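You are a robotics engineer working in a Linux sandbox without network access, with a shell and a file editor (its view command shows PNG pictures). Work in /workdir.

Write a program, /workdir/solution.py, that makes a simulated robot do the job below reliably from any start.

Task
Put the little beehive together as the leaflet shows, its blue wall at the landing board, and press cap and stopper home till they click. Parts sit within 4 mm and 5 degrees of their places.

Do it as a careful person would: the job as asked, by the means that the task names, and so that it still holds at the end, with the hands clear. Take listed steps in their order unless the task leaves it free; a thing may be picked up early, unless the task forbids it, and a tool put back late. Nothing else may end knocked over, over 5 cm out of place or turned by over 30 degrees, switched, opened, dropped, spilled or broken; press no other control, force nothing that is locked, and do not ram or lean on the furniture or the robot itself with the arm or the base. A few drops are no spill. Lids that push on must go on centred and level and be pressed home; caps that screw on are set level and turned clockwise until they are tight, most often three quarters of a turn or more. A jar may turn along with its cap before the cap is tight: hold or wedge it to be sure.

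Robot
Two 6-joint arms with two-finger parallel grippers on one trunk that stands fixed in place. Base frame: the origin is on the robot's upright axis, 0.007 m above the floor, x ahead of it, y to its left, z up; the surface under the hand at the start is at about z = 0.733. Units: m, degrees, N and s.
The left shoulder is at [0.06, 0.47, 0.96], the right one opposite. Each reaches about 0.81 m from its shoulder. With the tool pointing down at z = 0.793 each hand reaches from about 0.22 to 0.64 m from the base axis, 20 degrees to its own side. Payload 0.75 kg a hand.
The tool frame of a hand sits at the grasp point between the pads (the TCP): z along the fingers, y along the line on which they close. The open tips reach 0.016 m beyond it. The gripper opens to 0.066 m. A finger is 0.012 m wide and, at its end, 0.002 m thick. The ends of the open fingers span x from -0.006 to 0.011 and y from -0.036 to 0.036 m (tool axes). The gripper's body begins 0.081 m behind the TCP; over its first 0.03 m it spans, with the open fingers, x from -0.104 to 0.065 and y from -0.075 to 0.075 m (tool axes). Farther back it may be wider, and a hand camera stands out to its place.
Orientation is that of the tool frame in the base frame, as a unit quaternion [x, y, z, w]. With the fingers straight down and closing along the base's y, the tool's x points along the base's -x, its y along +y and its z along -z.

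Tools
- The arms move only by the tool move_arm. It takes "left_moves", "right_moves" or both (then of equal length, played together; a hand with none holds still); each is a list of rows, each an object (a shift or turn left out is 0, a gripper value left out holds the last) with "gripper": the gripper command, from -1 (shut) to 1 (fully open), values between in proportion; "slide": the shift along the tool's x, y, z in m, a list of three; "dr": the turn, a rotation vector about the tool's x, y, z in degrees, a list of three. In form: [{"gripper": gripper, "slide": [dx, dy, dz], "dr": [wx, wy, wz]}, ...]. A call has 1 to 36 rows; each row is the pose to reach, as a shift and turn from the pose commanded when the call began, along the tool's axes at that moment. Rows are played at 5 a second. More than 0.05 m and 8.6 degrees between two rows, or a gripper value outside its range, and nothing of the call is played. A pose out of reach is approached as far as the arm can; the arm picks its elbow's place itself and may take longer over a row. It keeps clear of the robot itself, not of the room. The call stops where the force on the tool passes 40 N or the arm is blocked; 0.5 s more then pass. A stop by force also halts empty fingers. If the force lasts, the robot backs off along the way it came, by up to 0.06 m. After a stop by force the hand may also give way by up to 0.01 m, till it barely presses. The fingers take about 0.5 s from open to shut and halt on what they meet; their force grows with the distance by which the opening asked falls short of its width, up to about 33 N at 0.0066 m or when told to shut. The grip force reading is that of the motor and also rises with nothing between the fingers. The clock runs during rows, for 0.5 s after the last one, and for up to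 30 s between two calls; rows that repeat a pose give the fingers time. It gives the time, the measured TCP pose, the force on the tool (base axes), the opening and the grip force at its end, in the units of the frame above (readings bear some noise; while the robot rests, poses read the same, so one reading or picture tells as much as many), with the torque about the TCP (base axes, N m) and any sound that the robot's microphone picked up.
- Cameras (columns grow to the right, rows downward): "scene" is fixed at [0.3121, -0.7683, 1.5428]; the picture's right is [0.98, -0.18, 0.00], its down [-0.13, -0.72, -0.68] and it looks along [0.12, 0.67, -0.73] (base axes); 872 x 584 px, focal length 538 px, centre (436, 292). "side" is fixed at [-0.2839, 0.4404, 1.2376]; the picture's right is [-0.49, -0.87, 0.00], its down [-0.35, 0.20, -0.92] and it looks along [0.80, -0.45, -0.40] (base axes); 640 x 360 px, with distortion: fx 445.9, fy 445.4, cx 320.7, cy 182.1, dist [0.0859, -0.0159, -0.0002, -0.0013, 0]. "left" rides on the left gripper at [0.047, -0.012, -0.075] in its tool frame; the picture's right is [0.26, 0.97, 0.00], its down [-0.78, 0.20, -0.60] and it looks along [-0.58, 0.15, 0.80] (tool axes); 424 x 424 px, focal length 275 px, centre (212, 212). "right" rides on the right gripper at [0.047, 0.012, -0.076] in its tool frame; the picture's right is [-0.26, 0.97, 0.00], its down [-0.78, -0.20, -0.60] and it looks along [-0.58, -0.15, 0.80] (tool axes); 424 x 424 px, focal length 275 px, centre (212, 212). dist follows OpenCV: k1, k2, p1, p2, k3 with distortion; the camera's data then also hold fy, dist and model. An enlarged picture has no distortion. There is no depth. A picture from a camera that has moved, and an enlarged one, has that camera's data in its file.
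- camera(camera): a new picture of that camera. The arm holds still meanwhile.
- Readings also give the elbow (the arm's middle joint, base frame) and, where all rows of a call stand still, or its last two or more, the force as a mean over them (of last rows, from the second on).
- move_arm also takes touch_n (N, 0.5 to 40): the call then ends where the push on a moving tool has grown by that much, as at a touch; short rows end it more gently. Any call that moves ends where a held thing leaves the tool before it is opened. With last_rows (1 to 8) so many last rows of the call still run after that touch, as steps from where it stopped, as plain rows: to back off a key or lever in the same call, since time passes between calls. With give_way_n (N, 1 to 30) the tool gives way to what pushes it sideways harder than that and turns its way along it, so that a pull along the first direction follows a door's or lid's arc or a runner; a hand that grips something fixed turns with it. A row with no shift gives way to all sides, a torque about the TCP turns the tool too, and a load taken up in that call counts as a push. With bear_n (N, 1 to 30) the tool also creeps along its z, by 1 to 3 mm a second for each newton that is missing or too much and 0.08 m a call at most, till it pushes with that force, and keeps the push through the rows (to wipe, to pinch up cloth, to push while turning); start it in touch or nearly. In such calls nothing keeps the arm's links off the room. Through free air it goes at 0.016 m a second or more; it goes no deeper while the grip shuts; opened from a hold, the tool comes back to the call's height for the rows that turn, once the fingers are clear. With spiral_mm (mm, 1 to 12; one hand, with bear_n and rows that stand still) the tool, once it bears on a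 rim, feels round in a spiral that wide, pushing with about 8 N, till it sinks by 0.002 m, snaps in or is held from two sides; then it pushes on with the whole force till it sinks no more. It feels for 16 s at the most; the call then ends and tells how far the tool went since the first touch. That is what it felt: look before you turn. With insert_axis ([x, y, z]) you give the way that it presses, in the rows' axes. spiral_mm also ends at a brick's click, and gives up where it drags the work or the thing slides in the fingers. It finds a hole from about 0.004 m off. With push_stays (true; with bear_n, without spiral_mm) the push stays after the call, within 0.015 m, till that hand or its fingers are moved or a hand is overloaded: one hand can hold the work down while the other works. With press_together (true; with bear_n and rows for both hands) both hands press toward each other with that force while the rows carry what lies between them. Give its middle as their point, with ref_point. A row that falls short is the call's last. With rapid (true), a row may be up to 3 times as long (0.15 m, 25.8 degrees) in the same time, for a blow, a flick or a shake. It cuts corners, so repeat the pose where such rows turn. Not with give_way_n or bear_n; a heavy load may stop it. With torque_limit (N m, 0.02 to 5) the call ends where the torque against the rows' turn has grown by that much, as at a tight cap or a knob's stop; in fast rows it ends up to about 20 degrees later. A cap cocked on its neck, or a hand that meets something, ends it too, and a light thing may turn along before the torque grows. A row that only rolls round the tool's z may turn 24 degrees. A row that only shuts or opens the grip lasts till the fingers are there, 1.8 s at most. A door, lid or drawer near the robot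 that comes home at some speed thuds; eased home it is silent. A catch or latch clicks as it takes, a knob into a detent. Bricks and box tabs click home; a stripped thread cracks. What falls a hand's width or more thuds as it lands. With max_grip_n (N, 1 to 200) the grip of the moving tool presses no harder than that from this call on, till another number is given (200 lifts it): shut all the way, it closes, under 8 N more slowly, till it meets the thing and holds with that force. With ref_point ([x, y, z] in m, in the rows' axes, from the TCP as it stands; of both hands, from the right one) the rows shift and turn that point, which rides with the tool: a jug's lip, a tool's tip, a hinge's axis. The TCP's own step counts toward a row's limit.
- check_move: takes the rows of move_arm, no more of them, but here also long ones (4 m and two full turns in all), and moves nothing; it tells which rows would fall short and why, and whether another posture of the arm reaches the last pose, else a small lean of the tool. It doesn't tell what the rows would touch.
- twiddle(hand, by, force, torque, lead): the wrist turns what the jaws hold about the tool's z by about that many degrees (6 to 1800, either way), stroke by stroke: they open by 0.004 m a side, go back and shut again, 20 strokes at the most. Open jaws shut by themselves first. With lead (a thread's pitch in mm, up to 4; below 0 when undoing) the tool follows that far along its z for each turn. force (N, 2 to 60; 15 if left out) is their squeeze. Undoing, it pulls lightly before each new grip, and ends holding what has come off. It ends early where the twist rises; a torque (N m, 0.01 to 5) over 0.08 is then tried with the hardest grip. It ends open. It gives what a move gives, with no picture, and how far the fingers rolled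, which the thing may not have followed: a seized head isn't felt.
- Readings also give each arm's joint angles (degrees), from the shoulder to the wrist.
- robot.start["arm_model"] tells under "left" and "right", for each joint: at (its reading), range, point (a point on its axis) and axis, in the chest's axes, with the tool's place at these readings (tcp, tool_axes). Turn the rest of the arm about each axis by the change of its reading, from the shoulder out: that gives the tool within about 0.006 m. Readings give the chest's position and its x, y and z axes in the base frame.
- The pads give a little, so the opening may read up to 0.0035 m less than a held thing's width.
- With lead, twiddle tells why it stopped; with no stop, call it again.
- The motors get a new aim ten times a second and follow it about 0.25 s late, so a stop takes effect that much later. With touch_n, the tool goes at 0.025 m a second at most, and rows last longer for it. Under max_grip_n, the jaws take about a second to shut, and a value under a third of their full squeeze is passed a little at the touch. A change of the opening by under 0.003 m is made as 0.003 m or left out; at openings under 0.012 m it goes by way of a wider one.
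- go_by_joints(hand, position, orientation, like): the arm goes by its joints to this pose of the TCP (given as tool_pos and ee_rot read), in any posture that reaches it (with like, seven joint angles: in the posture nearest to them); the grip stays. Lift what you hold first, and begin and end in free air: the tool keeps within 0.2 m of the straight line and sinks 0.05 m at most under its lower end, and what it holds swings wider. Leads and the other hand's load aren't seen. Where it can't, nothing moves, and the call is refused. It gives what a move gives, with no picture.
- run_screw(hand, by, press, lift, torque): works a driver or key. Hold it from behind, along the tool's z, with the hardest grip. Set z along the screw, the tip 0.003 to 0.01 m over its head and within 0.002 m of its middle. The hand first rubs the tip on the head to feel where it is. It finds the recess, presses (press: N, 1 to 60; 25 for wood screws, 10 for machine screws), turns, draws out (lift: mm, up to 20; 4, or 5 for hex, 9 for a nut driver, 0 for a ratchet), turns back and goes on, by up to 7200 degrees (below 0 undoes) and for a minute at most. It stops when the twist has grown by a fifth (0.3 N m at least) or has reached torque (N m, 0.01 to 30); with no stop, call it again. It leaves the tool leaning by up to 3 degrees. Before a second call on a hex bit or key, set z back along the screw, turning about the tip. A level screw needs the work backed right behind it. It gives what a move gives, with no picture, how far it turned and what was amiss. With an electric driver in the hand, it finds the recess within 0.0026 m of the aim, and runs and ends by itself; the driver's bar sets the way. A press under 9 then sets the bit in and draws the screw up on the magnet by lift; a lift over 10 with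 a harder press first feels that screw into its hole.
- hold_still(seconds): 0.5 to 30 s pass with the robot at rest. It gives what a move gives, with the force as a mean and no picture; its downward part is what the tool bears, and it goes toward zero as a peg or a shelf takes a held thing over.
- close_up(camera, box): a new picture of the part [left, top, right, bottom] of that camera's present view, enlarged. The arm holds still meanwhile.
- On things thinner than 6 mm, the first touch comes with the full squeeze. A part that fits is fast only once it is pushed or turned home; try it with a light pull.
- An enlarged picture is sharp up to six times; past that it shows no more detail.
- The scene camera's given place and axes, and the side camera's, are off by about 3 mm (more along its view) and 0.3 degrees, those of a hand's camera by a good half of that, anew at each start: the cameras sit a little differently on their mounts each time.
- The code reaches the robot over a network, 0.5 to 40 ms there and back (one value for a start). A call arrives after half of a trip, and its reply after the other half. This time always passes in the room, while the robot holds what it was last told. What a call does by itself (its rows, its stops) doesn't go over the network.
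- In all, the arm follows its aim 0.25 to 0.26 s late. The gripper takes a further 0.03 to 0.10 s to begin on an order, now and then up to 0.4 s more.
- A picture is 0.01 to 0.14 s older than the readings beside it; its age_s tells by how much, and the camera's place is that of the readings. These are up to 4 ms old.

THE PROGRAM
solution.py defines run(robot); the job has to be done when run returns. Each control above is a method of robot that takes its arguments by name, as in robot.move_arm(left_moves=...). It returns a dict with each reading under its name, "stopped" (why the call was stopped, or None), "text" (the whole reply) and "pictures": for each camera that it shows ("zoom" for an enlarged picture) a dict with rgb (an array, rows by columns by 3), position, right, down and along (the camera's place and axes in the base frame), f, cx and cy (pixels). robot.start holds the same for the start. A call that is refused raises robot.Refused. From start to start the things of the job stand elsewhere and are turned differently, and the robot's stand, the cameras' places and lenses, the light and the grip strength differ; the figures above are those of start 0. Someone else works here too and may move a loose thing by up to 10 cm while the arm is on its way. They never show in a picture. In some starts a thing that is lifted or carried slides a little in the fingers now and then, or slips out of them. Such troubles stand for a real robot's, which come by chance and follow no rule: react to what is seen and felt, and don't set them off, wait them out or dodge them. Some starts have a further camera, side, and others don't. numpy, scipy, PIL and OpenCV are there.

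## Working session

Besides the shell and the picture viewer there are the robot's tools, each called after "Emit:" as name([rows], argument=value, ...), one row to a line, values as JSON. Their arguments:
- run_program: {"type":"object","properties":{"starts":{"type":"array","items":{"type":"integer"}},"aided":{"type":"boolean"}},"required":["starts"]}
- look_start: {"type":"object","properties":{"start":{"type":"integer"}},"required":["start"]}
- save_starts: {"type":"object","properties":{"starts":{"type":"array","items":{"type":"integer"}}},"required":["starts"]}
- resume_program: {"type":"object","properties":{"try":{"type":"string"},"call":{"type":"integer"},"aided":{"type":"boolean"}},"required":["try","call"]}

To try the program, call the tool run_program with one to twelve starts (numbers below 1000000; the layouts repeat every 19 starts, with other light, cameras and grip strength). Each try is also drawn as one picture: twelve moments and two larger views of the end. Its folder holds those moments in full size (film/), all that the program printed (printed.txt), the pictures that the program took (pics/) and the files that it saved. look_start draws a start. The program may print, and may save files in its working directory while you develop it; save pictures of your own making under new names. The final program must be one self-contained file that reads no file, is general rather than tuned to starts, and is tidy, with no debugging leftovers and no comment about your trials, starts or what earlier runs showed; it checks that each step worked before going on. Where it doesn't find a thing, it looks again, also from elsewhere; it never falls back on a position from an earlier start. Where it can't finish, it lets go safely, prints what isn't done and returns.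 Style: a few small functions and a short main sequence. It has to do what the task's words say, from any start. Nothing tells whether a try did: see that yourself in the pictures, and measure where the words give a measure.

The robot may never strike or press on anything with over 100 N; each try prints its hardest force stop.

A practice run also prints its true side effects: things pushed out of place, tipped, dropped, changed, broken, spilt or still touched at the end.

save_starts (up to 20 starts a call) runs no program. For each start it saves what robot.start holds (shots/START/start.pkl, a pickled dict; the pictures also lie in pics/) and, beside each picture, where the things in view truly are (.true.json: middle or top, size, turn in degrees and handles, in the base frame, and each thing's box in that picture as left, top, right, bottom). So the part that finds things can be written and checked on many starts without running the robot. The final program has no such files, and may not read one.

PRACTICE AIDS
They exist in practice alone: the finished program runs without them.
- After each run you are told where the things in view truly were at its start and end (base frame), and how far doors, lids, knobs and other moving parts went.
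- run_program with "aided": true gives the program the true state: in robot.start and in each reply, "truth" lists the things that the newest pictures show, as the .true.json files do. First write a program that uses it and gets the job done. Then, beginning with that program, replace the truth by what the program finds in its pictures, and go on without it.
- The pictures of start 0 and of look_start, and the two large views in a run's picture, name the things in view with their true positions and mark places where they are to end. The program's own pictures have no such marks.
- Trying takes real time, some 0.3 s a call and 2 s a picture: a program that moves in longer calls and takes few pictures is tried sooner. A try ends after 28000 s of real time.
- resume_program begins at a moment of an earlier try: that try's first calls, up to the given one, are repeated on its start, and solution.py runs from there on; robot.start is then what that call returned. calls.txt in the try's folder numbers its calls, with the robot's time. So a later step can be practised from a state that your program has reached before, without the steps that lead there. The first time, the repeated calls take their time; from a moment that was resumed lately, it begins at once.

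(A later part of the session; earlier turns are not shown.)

```bash
cd /workdir && wc -l src/*.py && ./mk 2 5
```

```text
   188 src/a_geometry.py
   123 src/b_parts.py
   226 src/c_vision.py
   139 src/d_kinematics.py
   222 src/e_arm.py
   234 src/f_bench.py
    81 src/g_ways.py
   375 src/h_finding.py
   233 src/i_grasps.py
   281 src/j_handling.py
   501 src/k_dragging.py
    79 src/l_main.py
  2682 total
missing []
missing []
```

Emit:
run_program(starts=[150,151,152,153,154,155,156])

```text
start 150: the program ran to its end; ended at 1280 s after 1485 calls; force stops 0; side effects: none; picture: runs/044_start150/film.png
truly, at the start (base frame, m): hive floor middle [0.574, -0.162, 0.811], turned 96.0 degrees; blue front wall middle [0.588, 0.146, 0.802], turned -106.0 degrees; white back wall middle [0.636, 0.132, 0.802], turned -106.0 degrees; end wall middle [0.543, 0.159, 0.802], turned -106.0 degrees; end wall middle [0.503, 0.17, 0.802], turned -106.0 degrees; yellow entrance slide middle [0.328, 0.0, 0.747], turned 98.0 degrees; green vent slide middle [0.442, -0.209, 0.747], turned 15.0 degrees; comb frame middle [0.355, 0.29, 0.792], turned -90.0 degrees; comb frame middle [0.355, 0.246, 0.792], turned -90.0 degrees; comb frame middle [0.355, 0.202, 0.792], turned -90.0 degrees; comb frame middle [0.355, 0.158, 0.792], turned -90.0 degrees; black feeder middle [0.356, 0.111, 0.792], turned -90.0 degrees; sugar slab middle [0.356, 0.065, 0.787], turned -90.0 degrees; crown board middle [0.475, -0.467, 0.755], turned -92.0 degrees; queen cage middle [0.368, -0.215, 0.784], turned -87.0 degrees; hive roof middle [0.685, -0.47, 0.777], turned -177.0 degrees
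truly, at the end (base frame, m): hive floor middle [0.492, -0.244, 0.811], turned 84.0 degrees; blue front wall middle [0.542, -0.251, 0.826], turned 84.0 degrees; white back wall middle [0.416, -0.237, 0.826], turned -96.0 degrees; end wall middle [0.468, -0.343, 0.826], turned -6.0 degrees; end wall middle [0.491, -0.143, 0.826], turned 174.0 degrees; yellow entrance slide middle [0.556, -0.252, 0.813], turned 84.0 degrees; green vent slide middle [0.402, -0.235, 0.813], turned -96.0 degrees; comb frame middle [0.48, -0.243, 0.826], turned -96.0 degrees; comb frame middle [0.474, -0.279, 0.826], turned -96.0 degrees; comb frame middle [0.483, -0.209, 0.826], turned -96.0 degrees; comb frame middle [0.473, -0.313, 0.826], turned -96.0 degrees; black feeder middle [0.488, -0.175, 0.826], turned 84.0 degrees; sugar slab middle [0.488, -0.176, 0.825], turned -96.0 degrees; crown board middle [0.479, -0.242, 0.88], turned 84.0 degrees; queen cage middle [0.478, -0.259, 0.856], turned -66.0 degrees; hive roof middle [0.479, -0.242, 0.9], turned -97.0 degrees
missing []

start 151: the program ran to its end; ended at 1274 s after 1549 calls; force stops 0; side effects: none; picture: runs/044_start151/film.png
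truly, at the start (base frame, m): hive floor middle [0.564, -0.025, 0.804], turned -80.0 degrees; blue front wall middle [0.567, 0.308, 0.795], turned -70.0 degrees; white back wall middle [0.614, 0.326, 0.795], turned -70.0 degrees; end wall middle [0.524, 0.292, 0.795], turned -70.0 degrees; end wall middle [0.485, 0.278, 0.795], turned -70.0 degrees; yellow entrance slide middle [0.315, 0.067, 0.755], turned 30.0 degrees; green vent slide middle [0.383, 0.103, 0.739], turned 43.0 degrees; comb frame middle [0.322, 0.398, 0.785], turned -80.0 degrees; comb frame middle [0.33, 0.355, 0.785], turned -80.0 degrees; comb frame middle [0.337, 0.311, 0.785], turned -80.0 degrees; comb frame middle [0.345, 0.268, 0.785], turned -80.0 degrees; black feeder middle [0.353, 0.222, 0.785], turned -80.0 degrees; sugar slab middle [0.36, 0.176, 0.78], turned -80.0 degrees; crown board middle [0.433, -0.343, 0.748], turned -68.0 degrees; queen cage middle [0.314, 0.011, 0.771], turned -132.0 degrees; hive roof middle [0.707, -0.38, 0.77], turned -103.0 degrees
truly, at the end (base frame, m): hive floor middle [0.45, -0.263, 0.804], turned -83.0 degrees; blue front wall middle [0.401, -0.269, 0.819], turned -83.0 degrees; white back wall middle [0.526, -0.254, 0.819], turned 97.0 degrees; end wall middle [0.451, -0.162, 0.819], turned 7.0 degrees; end wall middle [0.476, -0.362, 0.819], turned 7.0 degrees; yellow entrance slide middle [0.386, -0.271, 0.806], turned -83.0 degrees; green vent slide middle [0.54, -0.252, 0.806], turned 97.0 degrees; comb frame middle [0.465, -0.261, 0.819], turned -83.0 degrees; comb frame middle [0.458, -0.227, 0.819], turned 97.0 degrees; comb frame middle [0.469, -0.295, 0.819], turned 97.0 degrees; comb frame middle [0.455, -0.192, 0.819], turned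 97.0 degrees; black feeder middle [0.473, -0.33, 0.819], turned 97.0 degrees; sugar slab middle [0.473, -0.331, 0.818], turned -83.0 degrees; crown board middle [0.464, -0.262, 0.873], turned -83.0 degrees; queen cage middle [0.462, -0.245, 0.849], turned -172.0 degrees; hive roof middle [0.464, -0.262, 0.893], turned 97.0 degrees
missing []

start 152: the program ran to its end; ended at 1435 s after 1726 calls; force stops 0; side effects: none; picture: runs/044_start152/film.png
truly, at the start (base frame, m): hive floor middle [0.588, -0.032, 0.8], turned -81.0 degrees; blue front wall middle [0.584, 0.265, 0.791], turned -83.0 degrees; white back wall middle [0.634, 0.272, 0.791], turned -83.0 degrees; end wall middle [0.539, 0.26, 0.791], turned -83.0 degrees; end wall middle [0.497, 0.254, 0.791], turned -83.0 degrees; yellow entrance slide middle [0.432, -0.069, 0.752], turned -85.0 degrees; green vent slide middle [0.382, -0.2, 0.736], turned 178.0 degrees; comb frame middle [0.338, 0.377, 0.781], turned -81.0 degrees; comb frame middle [0.345, 0.333, 0.781], turned -81.0 degrees; comb frame middle [0.352, 0.29, 0.781], turned -81.0 degrees; comb frame middle [0.359, 0.247, 0.781], turned -81.0 degrees; black feeder middle [0.366, 0.2, 0.781], turned -81.0 degrees; sugar slab middle [0.373, 0.155, 0.777], turned -81.0 degrees; crown board middle [0.467, -0.388, 0.744], turned -95.0 degrees; queen cage middle [0.439, 0.104, 0.768], turned 11.0 degrees; hive roof middle [0.695, -0.36, 0.767], turned -91.0 degrees
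truly, at the end (base frame, m): hive floor middle [0.486, -0.278, 0.8], turned -95.0 degrees; blue front wall middle [0.437, -0.273, 0.815], turned -95.0 degrees; white back wall middle [0.563, -0.284, 0.815], turned 85.0 degrees; end wall middle [0.509, -0.178, 0.815], turned 175.0 degrees; end wall middle [0.491, -0.38, 0.815], turned -5.0 degrees; yellow entrance slide middle [0.423, -0.271, 0.803], turned -95.0 degrees; green vent slide middle [0.577, -0.285, 0.803], turned 85.0 degrees; comb frame middle [0.499, -0.279, 0.815], turned -95.0 degrees; comb frame middle [0.502, -0.243, 0.815], turned -95.0 degrees; comb frame middle [0.496, -0.313, 0.815], turned 85.0 degrees; comb frame middle [0.505, -0.209, 0.815], turned 85.0 degrees; black feeder middle [0.494, -0.347, 0.815], turned 85.0 degrees; sugar slab middle [0.493, -0.347, 0.815], turned -95.0 degrees; crown board middle [0.499, -0.279, 0.869], turned -95.0 degrees; queen cage middle [0.5, -0.263, 0.846], turned -159.0 degrees; hive roof middle [0.501, -0.279, 0.89], turned -95.0 degrees
the fingers do not get round the green slide
the feeder has shifted in the fingers
stopped in row 5 (left hand): the held thing left the tool; the commanded pose is now the 
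the frame has shifted in the fingers
missing []

start 153: the program ran to its end; ended at 1138 s after 1438 calls; force stops 0; side effects: none; picture: runs/044_start153/film.png
truly, at the start (base frame, m): hive floor middle [0.597, 0.237, 0.817], turned -86.0 degrees; blue front wall middle [0.569, 0.512, 0.808], turned -70.0 degrees; white back wall middle [0.616, 0.529, 0.808], turned -70.0 degrees; end wall middle [0.526, 0.496, 0.808], turned -70.0 degrees; end wall middle [0.487, 0.482, 0.808], turned -70.0 degrees; yellow entrance slide middle [0.383, -0.024, 0.753], turned 63.0 degrees; green vent slide middle [0.479, 0.088, 0.753], turned -163.0 degrees; comb frame middle [0.299, 0.531, 0.798], turned -70.0 degrees; comb frame middle [0.314, 0.49, 0.798], turned -70.0 degrees; comb frame middle [0.329, 0.449, 0.798], turned -70.0 degrees; comb frame middle [0.345, 0.407, 0.798], turned -70.0 degrees; black feeder middle [0.361, 0.363, 0.798], turned -70.0 degrees; sugar slab middle [0.377, 0.32, 0.794], turned -70.0 degrees; crown board middle [0.471, -0.195, 0.761], turned -97.0 degrees; queen cage middle [0.457, 0.179, 0.785], turned 165.0 degrees; hive roof middle [0.646, -0.07, 0.784], turned -77.0 degrees
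truly, at the end (base frame, m): hive floor middle [0.537, 0.253, 0.817], turned -79.0 degrees; blue front wall middle [0.489, 0.244, 0.832], turned -79.0 degrees; white back wall middle [0.612, 0.269, 0.832], turned 102.0 degrees; end wall middle [0.53, 0.355, 0.832], turned 12.0 degrees; end wall middle [0.571, 0.157, 0.832], turned 11.0 degrees; yellow entrance slide middle [0.474, 0.241, 0.82], turned -79.0 degrees; green vent slide middle [0.627, 0.272, 0.82], turned 102.0 degrees; comb frame middle [0.552, 0.256, 0.832], turned 102.0 degrees; comb frame middle [0.544, 0.29, 0.832], turned 102.0 degrees; comb frame middle [0.557, 0.222, 0.832], turned -78.0 degrees; comb frame middle [0.536, 0.324, 0.832], turned 102.0 degrees; black feeder middle [0.565, 0.189, 0.832], turned -78.0 degrees; sugar slab middle [0.563, 0.188, 0.832], turned -79.0 degrees; crown board middle [0.551, 0.256, 0.886], turned -79.0 degrees; queen cage middle [0.548, 0.273, 0.863], turned 68.0 degrees; hive roof middle [0.552, 0.255, 0.907], turned -79.0 degrees
the left hand has met something
the cap has shifted in the fingers
missing []

start 154: the program ran to its end; ended at 1253 s after 1446 calls; force stops 0; side effects: none; picture: runs/044_start154/film.png
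truly, at the start (base frame, m): hive floor middle [0.547, -0.325, 0.807], turned 78.0 degrees; blue front wall middle [0.633, -0.023, 0.798], turned -88.0 degrees; white back wall middle [0.683, -0.022, 0.798], turned -88.0 degrees; end wall middle [0.587, -0.025, 0.798], turned -88.0 degrees; end wall middle [0.545, -0.026, 0.798], turned -88.0 degrees; yellow entrance slide middle [0.344, -0.403, 0.742], turned 160.0 degrees; green vent slide middle [0.415, -0.266, 0.742], turned -98.0 degrees; comb frame middle [0.407, 0.186, 0.788], turned -95.0 degrees; comb frame middle [0.403, 0.142, 0.788], turned -95.0 degrees; comb frame middle [0.4, 0.098, 0.788], turned -95.0 degrees; comb frame middle [0.396, 0.055, 0.788], turned -95.0 degrees; black feeder middle [0.392, 0.008, 0.788], turned -95.0 degrees; sugar slab middle [0.388, -0.038, 0.783], turned -95.0 degrees; crown board middle [0.336, -0.582, 0.751], turned -98.0 degrees; queen cage middle [0.472, -0.154, 0.774], turned 105.0 degrees; hive roof middle [0.527, -0.672, 0.773], turned -103.0 degrees
truly, at the end (base frame, m): hive floor middle [0.451, -0.31, 0.807], turned 76.0 degrees; blue front wall middle [0.5, -0.322, 0.822], turned 76.0 degrees; white back wall middle [0.378, -0.291, 0.822], turned -104.0 degrees; end wall middle [0.414, -0.405, 0.822], turned 166.0 degrees; end wall middle [0.464, -0.209, 0.822], turned 166.0 degrees; yellow entrance slide middle [0.514, -0.326, 0.809], turned 76.0 degrees; green vent slide middle [0.364, -0.287, 0.809], turned -104.0 degrees; comb frame middle [0.422, -0.375, 0.822], turned -104.0 degrees; comb frame middle [0.447, -0.273, 0.822], turned -104.0 degrees; comb frame middle [0.431, -0.341, 0.822], turned -104.0 degrees; comb frame middle [0.44, -0.306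, 0.822], turned 76.0 degrees; black feeder middle [0.457, -0.239, 0.822], turned -104.0 degrees; sugar slab middle [0.455, -0.24, 0.821], turned -104.0 degrees; crown board middle [0.439, -0.307, 0.876], turned 76.0 degrees; queen cage middle [0.436, -0.323, 0.852], turned -153.0 degrees; hive roof middle [0.439, -0.308, 0.896], turned 76.0 degrees
the fingers do not get round the white wall
missing []

start 155: the program ran to its end; ended at 1366 s after 1589 calls; force stops 0; side effects: none; picture: runs/044_start155/film.png
truly, at the start (base frame, m): hive floor middle [0.564, -0.085, 0.815], turned -106.0 degrees; blue front wall middle [0.655, 0.182, 0.806], turned -95.0 degrees; white back wall middle [0.705, 0.178, 0.806], turned -95.0 degrees; end wall middle [0.609, 0.186, 0.806], turned -95.0 degrees; end wall middle [0.568, 0.19, 0.806], turned -95.0 degrees; yellow entrance slide middle [0.406, -0.113, 0.751], turned 157.0 degrees; green vent slide middle [0.331, -0.03, 0.793], turned -98.0 degrees; comb frame middle [0.483, 0.328, 0.796], turned -104.0 degrees; comb frame middle [0.472, 0.285, 0.796], turned -104.0 degrees; comb frame middle [0.461, 0.243, 0.796], turned -104.0 degrees; comb frame middle [0.45, 0.2, 0.796], turned -104.0 degrees; black feeder middle [0.556, 0.422, 0.79], turned -48.0 degrees; sugar slab middle [0.427, 0.11, 0.791], turned -104.0 degrees; crown board middle [0.293, -0.352, 0.759], turned -103.0 degrees; queen cage middle [0.275, -0.206, 0.782], turned 87.0 degrees; hive roof middle [0.519, -0.394, 0.781], turned -131.0 degrees
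truly, at the end (base frame, m): hive floor middle [0.491, -0.338, 0.815], turned -134.0 degrees; blue front wall middle [0.454, -0.304, 0.83], turned -133.0 degrees; white back wall middle [0.546, -0.391, 0.83], turned 46.0 degrees; end wall middle [0.57, -0.274, 0.83], turned 136.0 degrees; end wall middle [0.431, -0.421, 0.83], turned -44.0 degrees; yellow entrance slide middle [0.444, -0.294, 0.817], turned -133.0 degrees; green vent slide middle [0.557, -0.401, 0.817], turned 46.0 degrees; comb frame middle [0.549, -0.298, 0.83], turned -133.0 degrees; comb frame middle [0.477, -0.373, 0.83], turned -133.0 degrees; comb frame middle [0.524, -0.321, 0.83], turned -133.0 degrees; comb frame middle [0.502, -0.348, 0.83], turned -133.0 degrees; black feeder middle [0.451, -0.398, 0.83], turned 47.0 degrees; sugar slab middle [0.451, -0.399, 0.829], turned -133.0 degrees; crown board middle [0.501, -0.347, 0.884], turned -134.0 degrees; queen cage middle [0.512, -0.334, 0.86], turned 89.0 degrees; hive roof middle [0.501, -0.347, 0.904], turned -133.0 degrees
the yellow slide has shifted in the fingers
stopped in row 6 (left hand): the held thing left the tool; the commanded pose is now the 
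missing []

start 156: the program ran to its end; ended at 1861 s after 1976 calls; force stops 0; side effects: none; picture: runs/044_start156/film.png
truly, at the start (base frame, m): hive floor middle [0.557, -0.064, 0.807], turned -86.0 degrees; blue front wall middle [0.606, 0.207, 0.798], turned -78.0 degrees; white back wall middle [0.655, 0.218, 0.798], turned -78.0 degrees; end wall middle [0.561, 0.197, 0.798], turned -78.0 degrees; end wall middle [0.52, 0.188, 0.798], turned -78.0 degrees; yellow entrance slide middle [0.451, -0.142, 0.743], turned 97.0 degrees; green vent slide middle [0.377, -0.229, 0.743], turned 148.0 degrees; comb frame middle [0.375, 0.353, 0.788], turned -86.0 degrees; comb frame middle [0.379, 0.309, 0.788], turned -86.0 degrees; comb frame middle [0.382, 0.265, 0.788], turned -86.0 degrees; comb frame middle [0.385, 0.222, 0.788], turned -86.0 degrees; black feeder middle [0.388, 0.175, 0.788], turned -86.0 degrees; sugar slab middle [0.391, 0.129, 0.784], turned -86.0 degrees; crown board middle [0.406, -0.41, 0.751], turned -90.0 degrees; queen cage middle [0.713, -0.127, 0.775], turned 139.0 degrees; hive roof middle [0.639, -0.433, 0.774], turned 169.0 degrees
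truly, at the end (base frame, m): hive floor middle [0.439, -0.364, 0.807], turned -86.0 degrees; blue front wall middle [0.389, -0.367, 0.822], turned -86.0 degrees; white back wall middle [0.515, -0.357, 0.822], turned 95.0 degrees; end wall middle [0.444, -0.262, 0.822], turned -176.0 degrees; end wall middle [0.46, -0.464, 0.822], turned 4.0 degrees; yellow entrance slide middle [0.375, -0.369, 0.809], turned -86.0 degrees; green vent slide middle [0.529, -0.357, 0.809], turned 95.0 degrees; comb frame middle [0.452, -0.362, 0.822], turned -86.0 degrees; comb frame middle [0.449, -0.328, 0.822], turned 94.0 degrees; comb frame middle [0.456, -0.397, 0.822], turned 94.0 degrees; comb frame middle [0.447, -0.293, 0.822], turned 94.0 degrees; black feeder middle [0.459, -0.432, 0.822], turned -86.0 degrees; sugar slab middle [0.457, -0.432, 0.822], turned -85.0 degrees; crown board middle [0.451, -0.364, 0.876], turned -86.0 degrees; queen cage middle [0.682, -0.097, 0.75], turned -97.0 degrees; hive roof middle [0.572, -0.599, 0.774], turned -161.0 degrees
the yellow slide has shifted in the fingers
the floor is not where it was
the frame has shifted in the fingers
stopped in row 1 (left hand): the held thing left the tool; the commanded pose is now the 
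the fingers do not get round the frame
the cage is out of reach
the cage is out of reach
the cage is out of reach
the cage is out of reach
the cage is out of reach
the cage is not where it was
the cage is out of reach
the cage is out of reach
the cage is out of reach
the cage is out of reach
missing ['cage', 'stopper', 'cap']
```

```bash
cd /workdir && cp -r src old/src_ctx14a && cp solution.py old/solution_044.py && ./sm 044; cat sm; grep -n "cage\|cap\|stopper" runs/044_start156/log.txt | head -80
```

```text
150 0:ApAppDpDppmd 1:ppmd 2:ppmd 3:pmmd 4:ppppmd 5:pppmd 6:ppmd 7:pmd 8:ppmd 9:ppmd 10:ppmd 11:ppmd 12:pmmmd 13:pmd 14:pmd 15:pmd 16:pmd tidy:
151 0:ApApAppDpDppmd 1:ppmd 2:ppmd 3:ppmd 4:ppmmd 5:ppmd 6:ppmd 7:ppmd 8:ppmmd 9:ppmd 10:ppmd 11:ppmd 12:pmmd 13:pmd 14:pmd 15:pmd 16:pDpmd tidy:
152 0:ApApDAp! 0:ApAppDApppDppmd 1:ppmd 2:ppmd 3:ppmd 4:ppmd 5:pppmd 6:p! 6:(thud)! 6:ppmmd 7:ppmd 8:ppmd 9:p! 9:pmd 10:ppmd 11:ppmd 12:pmd 13:pmd 14:pmmd 15:pmd 16:pmd tidy:
153 0:ApAppDpmdd 1:pmd 2:pmd 3:pmd 4:ppmd 5:ppmd 6:pmd 7:pmd 8:pmd 9:pmd 10:p! 10:ppmmmd 11:pmd 12:ppmmmd 13:pmd 14:pmmd 15:p! 15:md 16:Tppmd tidy:
154 0:pDp! 0:pmd 1:pppmd 2:pmd 3:pmd 4:ApAppDpppmd 5:pppmdd 6:pmmd 7:pmd 8:ppmd 9:ppmd 10:ppmd 11:pmd 12:pmmmd 13:pmd 14:pmd 15:pmmd 16:pmd tidy:pD
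155 0:AppDpDppmd 1:ppmmd 2:ppmmmd 3:ppmd 4:p! 4:ppmd 5:pmd 6:ppmd 7:p! 7:ppmd 8:ppmddd 9:ppmd 10:ppmd 11:ppmd 12:pmmd 13:pmd 14:pmd 15:pmd 16:pmd tidy:pD
156 0:ApAp! 0:AApp! 0:pDppmd 1:ppmd 2:ppmd 3:ppmd 4:pppmd 5:pppmd 6:ppmd 7:ppmd 8:ppmmd 9:ppmd 10:p!! 10:pp! 10:pmd 11:ppmmd 12:pmmmd 13:! 13:! 13:! 13:! 13:! 13:AppDT! 13:AppDTTTTT! 13:TTTTT! 13:TTTTT! 13:TTTTT! tidy:
#!/bin/bash
# sm RUN: one line a start
for d in runs/$1_start*; do echo -n "${d##*start}"; awk '/SNAP FILL/{printf " %s:", $5} /SNAP TIDY/{printf " tidy:"} /  mouth/{printf "m"} /  down/{printf "d"} /PINCH/{printf "p"} /PRINT [^m]/{printf "!"} /TOUCH_TOP/{printf "T"} /DRAGGED/{printf "D"} /SET_ASIDE/{printf "A"} /thud/{printf "(thud)"} /leant/{printf "L"} /passed its limit/{printf "F"} /out of reach, app/{printf "R"}' $d/log.txt; echo; done
11:[25 35] find cage scene False 0.51 [ 717.8 -124.3  769.5] -73 tilt 0 cpu 0.7
12:[26 36] find stopper scene False 0.37 [ 327.  -218.5  749.8] -91 tilt 0 cpu 0.3
13:[27 37] find cap scene False 0.51 [ 490.6 -228.6  745.2] 1 tilt 0 cpu 0.3
24:[58 88] find cage right False 0.51 [ 718.7 -126.5  772.9] -73 tilt 0 cpu 0.8
25:[59 90] find stopper right True 0.37 [ 324.2 -215.7  746.9] -179 tilt 0 cpu 0.5
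26:[60 92] find cap right True 0.52 [ 490.5 -228.2  745.4] 1 tilt 0 cpu 0.5
31:[71 111] find cage right True 0.54 [ 718.9 -126.9  772.7] 165 tilt 0 cpu 1.0
41:[88 150]    drag plan floor merit 38.8 from 353.0 [ -46.6 -122.7   -3. ] 13 of 13 try 0 46741 ['yellow slide', 'green slide', 'cap']
72:[168 242]    drag plan floor merit 39.2 from 351.5 [ -49.5 -116.    -2.6] 11 of 11 try 0 42434 ['cap']
73:[168 242] SET_ASIDE cap
74:[170 245] look cap 0.59/110 moved [-0.1  0.2 -0.   0.   0.   1.1] 2 views all 0.58 cpu 0.3
75:[170 245] PINCH right cap lean 0 at [0. 0. 7.] z [ 0.3  0.  -1. ] y [0. 1. 0.] 21.2 q [ 32.4  37.4  96.2 -13.5  34.1  40.8]
76:[175 250] look cap 0.54/224 moved [ 0.  -0.1 -0.   0.   0.   0.8] 4 views all 0.51 cpu 0.4
77:[180 252] look cap 0.57/205 moved [-0.1 -0.1 -0.   0.   0.   0. ] 4 views all 0.51 cpu 0.4
81:[188 257] look cap 0.56/137 moved [ 0.7  0.   1.1 -0.1  0.9 -0. ] 4 views all 0.54 cpu 0.3
82:[193 263] look cap 0.54/111 moved [ 0.4 -0.7 -1.2 -0.6 -0.9 -0. ] 4 views all 0.47 cpu 0.3
83:[200 269] look cap 0.52/127 moved [ 4.  -0.1 -0.1  0.   0.  -0.3] left [-0.1  0.1  0.5  0.   0.   0. ] 3 views all 0.47 cpu 0.3
93:[220 290] look cap 0.70/11 moved [-0.4  0.8 -0.1  0.   0.  -0. ] left [-0.1  0.   0.7  0.1  0.   0. ] 1 views all 0.47 cpu 0.1
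419:[1113 1246] look cap 0.70/12 moved [ 0.3  0.2 -0.   0.   0.   0.1] 1 views all 0.51 cpu 0.1
443:[1181 1333] look cap 0.00/0 moved [0. 0. 0. 0. 0. 0.] 0 views all 0.00 cpu 0.0
523:[1417 1593] SNAP FILL 13 cage call 1417 clock 1258.0
524:[1418 1594] look cage 0.57/150 moved [-0.   0.5 -0.1  0.   0.   3.2] 1 views all 0.58 cpu 0.1
525:[1418 1595] PRINT the cage is out of reach
528:[1424 1601] look cap 0.69/12 moved [ 0.   1.1 -0.1  0.   0.   0.2] 1 views all 0.55 cpu 0.1
529:[1424 1601] SNAP FILL 13 cage call 1424 clock 1265.6
530:[1426 1603] look cage 0.57/149 moved [-0.2 -0.3 -0.   0.   0.   0.9] right [ 0.6 -0.1 -0.   0.   0.1  0. ] 2 views all 0.55 cpu 0.3
531:[1426 1603] PRINT the cage is out of reach
534:[1430 1606] look cap 0.69/12 moved [-0.4  0.4 -0.   0.   0.  -0.4] 1 views all 0.54 cpu 0.1
535:[1430 1606] SNAP FILL 13 cage call 1430 clock 1265.6
536:[1432 1609] look cage 0.57/149 moved [ 0.2  0.1 -0.   0.   0.   0.7] 2 views all 0.56 cpu 0.3
537:[1432 1609] PRINT the cage is out of reach
540:[1436 1613] look cap 0.69/12 moved [-0.1  0.2 -0.   0.   0.  -0.3] 1 views all 0.54 cpu 0.1
541:[1436 1613] SNAP FILL 13 cage call 1436 clock 1265.6
542:[1438 1615] look cage 0.57/149 moved [ 0.2 -0.  -0.   0.   0.   0.5] 2 views all 0.56 cpu 0.3
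543:[1438 1615] PRINT the cage is out of reach
546:[1442 1618] look cap 0.69/12 moved [-0.   0.2 -0.   0.   0.  -0.4] 1 views all 0.55 cpu 0.1
547:[1442 1618] SNAP FILL 13 cage call 1442 clock 1265.6
548:[1444 1624] look cage 0.57/147 moved [ 0.2  0.  -0.   0.   0.   0.3] 2 views all 0.56 cpu 0.3
549:[1444 1624] PRINT the cage is out of reach
552:[1448 1627] look cap 0.68/12 moved [-0.   0.2 -0.   0.   0.  -0.4] 1 views all 0.55 cpu 0.1
553:[1448 1627] SNAP FILL 13 cage call 1448 clock 1265.6
578:[1514 1718] TOUCH_TOP cage [ 0.6  0.4 -0.7]
579:[1519 1724] look cage 0.53/348 moved [ 1.7  0.7 -0.1  0.   0.  -0. ] 3 views all 0.53 cpu 0.3
582:[1529 1732] look cage 0.07/161 moved [-7.   2.6  0.1  0.   0.   0.1] 3 views all 0.07 cpu 0.9
583:[1531 1733] look cage 0.06/213 moved [-0.4 -0.3  0.   0.   0.  -0.1] 2 views all 0.06 cpu 0.2
584:[1533 1734] look cage 0.06/214 moved [-0.   0.1 -0.   0.   0.  -1.7] 2 views all 0.06 cpu 0.2
585:[1533 1734] PRINT the cage is not where it was
588:[1542 1744] look cage 0.04/149 moved [-0.5 -0.1  0.   0.   0.   0.5] 1 views all 0.04 cpu 0.1
589:[1544 1745] look stopper 0.37/81 moved [ 0.9 -0.7  0.1  0.   0.  -1.1] 2 views all 0.45 cpu 0.4
590:[1545 1746] look cap 0.00/0 moved [-0.  0.  0.  0.  0. -0.] 1 views all 0.46 cpu 0.2
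592:[1551 1752] find cage scene False 0.38 [ 684.1 -130.4  749.4] 102 tilt 83 cpu 1.5
594:[1557 1763] find cage right True 0.48 [ 684.  -131.6  751.5] -111 tilt 83 cpu 3.6
595:[1557 1763] SNAP FILL 13 cage call 1557 clock 1380.2
628:[1637 1898] TOUCH_TOP cage [ 0.7  0.  -0.7]
629:[1642 1906] look cage 0.52/284 moved [-1.2  2.4 -2.2  1.5  0.5 -0.1] 3 views all 0.52 cpu 0.2
632:[1652 1913] look cage 0.14/182 moved [-0.9 20.8  2.5  2.9 -1.6  2.4] 3 views all 0.14 cpu 0.4
633:[1654 1914] look cage 0.19/190 moved [ 2.8  0.6 -1.2 -1.3  1.  -6.8] 2 views all 0.19 cpu 0.2
634:[1654 1915] TOUCH_TOP cage [ 0.7  0.  -0.7]
635:[1659 1920] look cage 0.19/296 moved [ 1.3  1.3 -0.6 -0.6 -0.6 -2.9] 3 views all 0.19 cpu 0.2
636:[1661 1921] look cage 0.55/302 moved [ -0.3  -1.4  -0.3  -5.6   2.1 -12.8] 2 views all 0.55 cpu 0.2
639:[1670 1927] look cage 0.55/309 moved [-0.7 -0.4  0.   4.  -1.2 -1. ] 3 views all 0.55 cpu 0.5
640:[1672 1928] look cage 0.54/315 moved [ 0.3  0.1 -0.7  1.5  0.1  0.1] 2 views all 0.54 cpu 0.2
641:[1672 1929] TOUCH_TOP cage [ 0.7  0.  -0.7]
642:[1678 1938] look cage 0.56/384 moved [ 0.8  0.2 -0.6 -0.6 -0.   0.1] 3 views all 0.56 cpu 0.2
645:[1686 1946] look cage 0.58/150 moved [-1.6  0.8 -0.7  0.4  1.1  1. ] 3 views all 0.59 cpu 0.7
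646:[1688 1947] look cage 0.53/201 moved [-0.5 -0.6  0.6  0.8 -1.1 -0.9] 2 views all 0.53 cpu 0.2
647:[1688 1948] TOUCH_TOP cage [ 0.7  0.  -0.7]
648:[1693 1953] look cage 0.54/382 moved [ 2.1 -0.3 -0.1  0.7 -0.6 -0.3] 3 views all 0.54 cpu 0.2
651:[1702 1960] look cage 0.54/147 moved [-1.6  0.9 -0.4 -0.6  1.5  1.1] 3 views all 0.56 cpu 0.7
652:[1704 1961] look cage 0.51/201 moved [-0.4 -0.4  1.  -1.3 -0.8 -0.7] 2 views all 0.51 cpu 0.2
653:[1704 1962] TOUCH_TOP cage [ 0.7  0.  -0.7]
654:[1709 1967] look cage 0.54/385 moved [ 1.7 -0.4 -0.5 -0.6 -0.1 -0.1] 3 views all 0.54 cpu 0.3
657:[1720 1976] look cage 0.53/143 moved [-0.5  1.1 -0.5 -1.5  1.7  1.2] 3 views all 0.53 cpu 0.7
658:[1722 1977] look cage 0.50/198 moved [-1.  -0.8  0.6 -0.  -0.9 -1. ] 2 views all 0.50 cpu 0.2
659:[1724 1978] look cage 0.50/199 moved [-0.   0.1  0.   0.8 -0.2 -0.1] 2 views all 0.50 cpu 0.2
660:[1724 1978] PRINT the cage is out of reach
664:[1736 1994] look stopper 0.39/65 moved [ 0.9 -0.5 -0.   0.   0.  -0.5] 2 views all 0.50 cpu 0.4
665:[1737 1995] look cap 0.00/0 moved [0. 0. 0. 0. 0. 0.] left [ 0.2  0.3 -0.5 -0.1  0.  -0.1] 1 views all 0.40 cpu 0.4
666:[1737 1995] SNAP FILL 13 cage call 1737 clock 1559.4
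667:[1737 1998] TOUCH_TOP cage [ 0.7  0.  -0.7]
```

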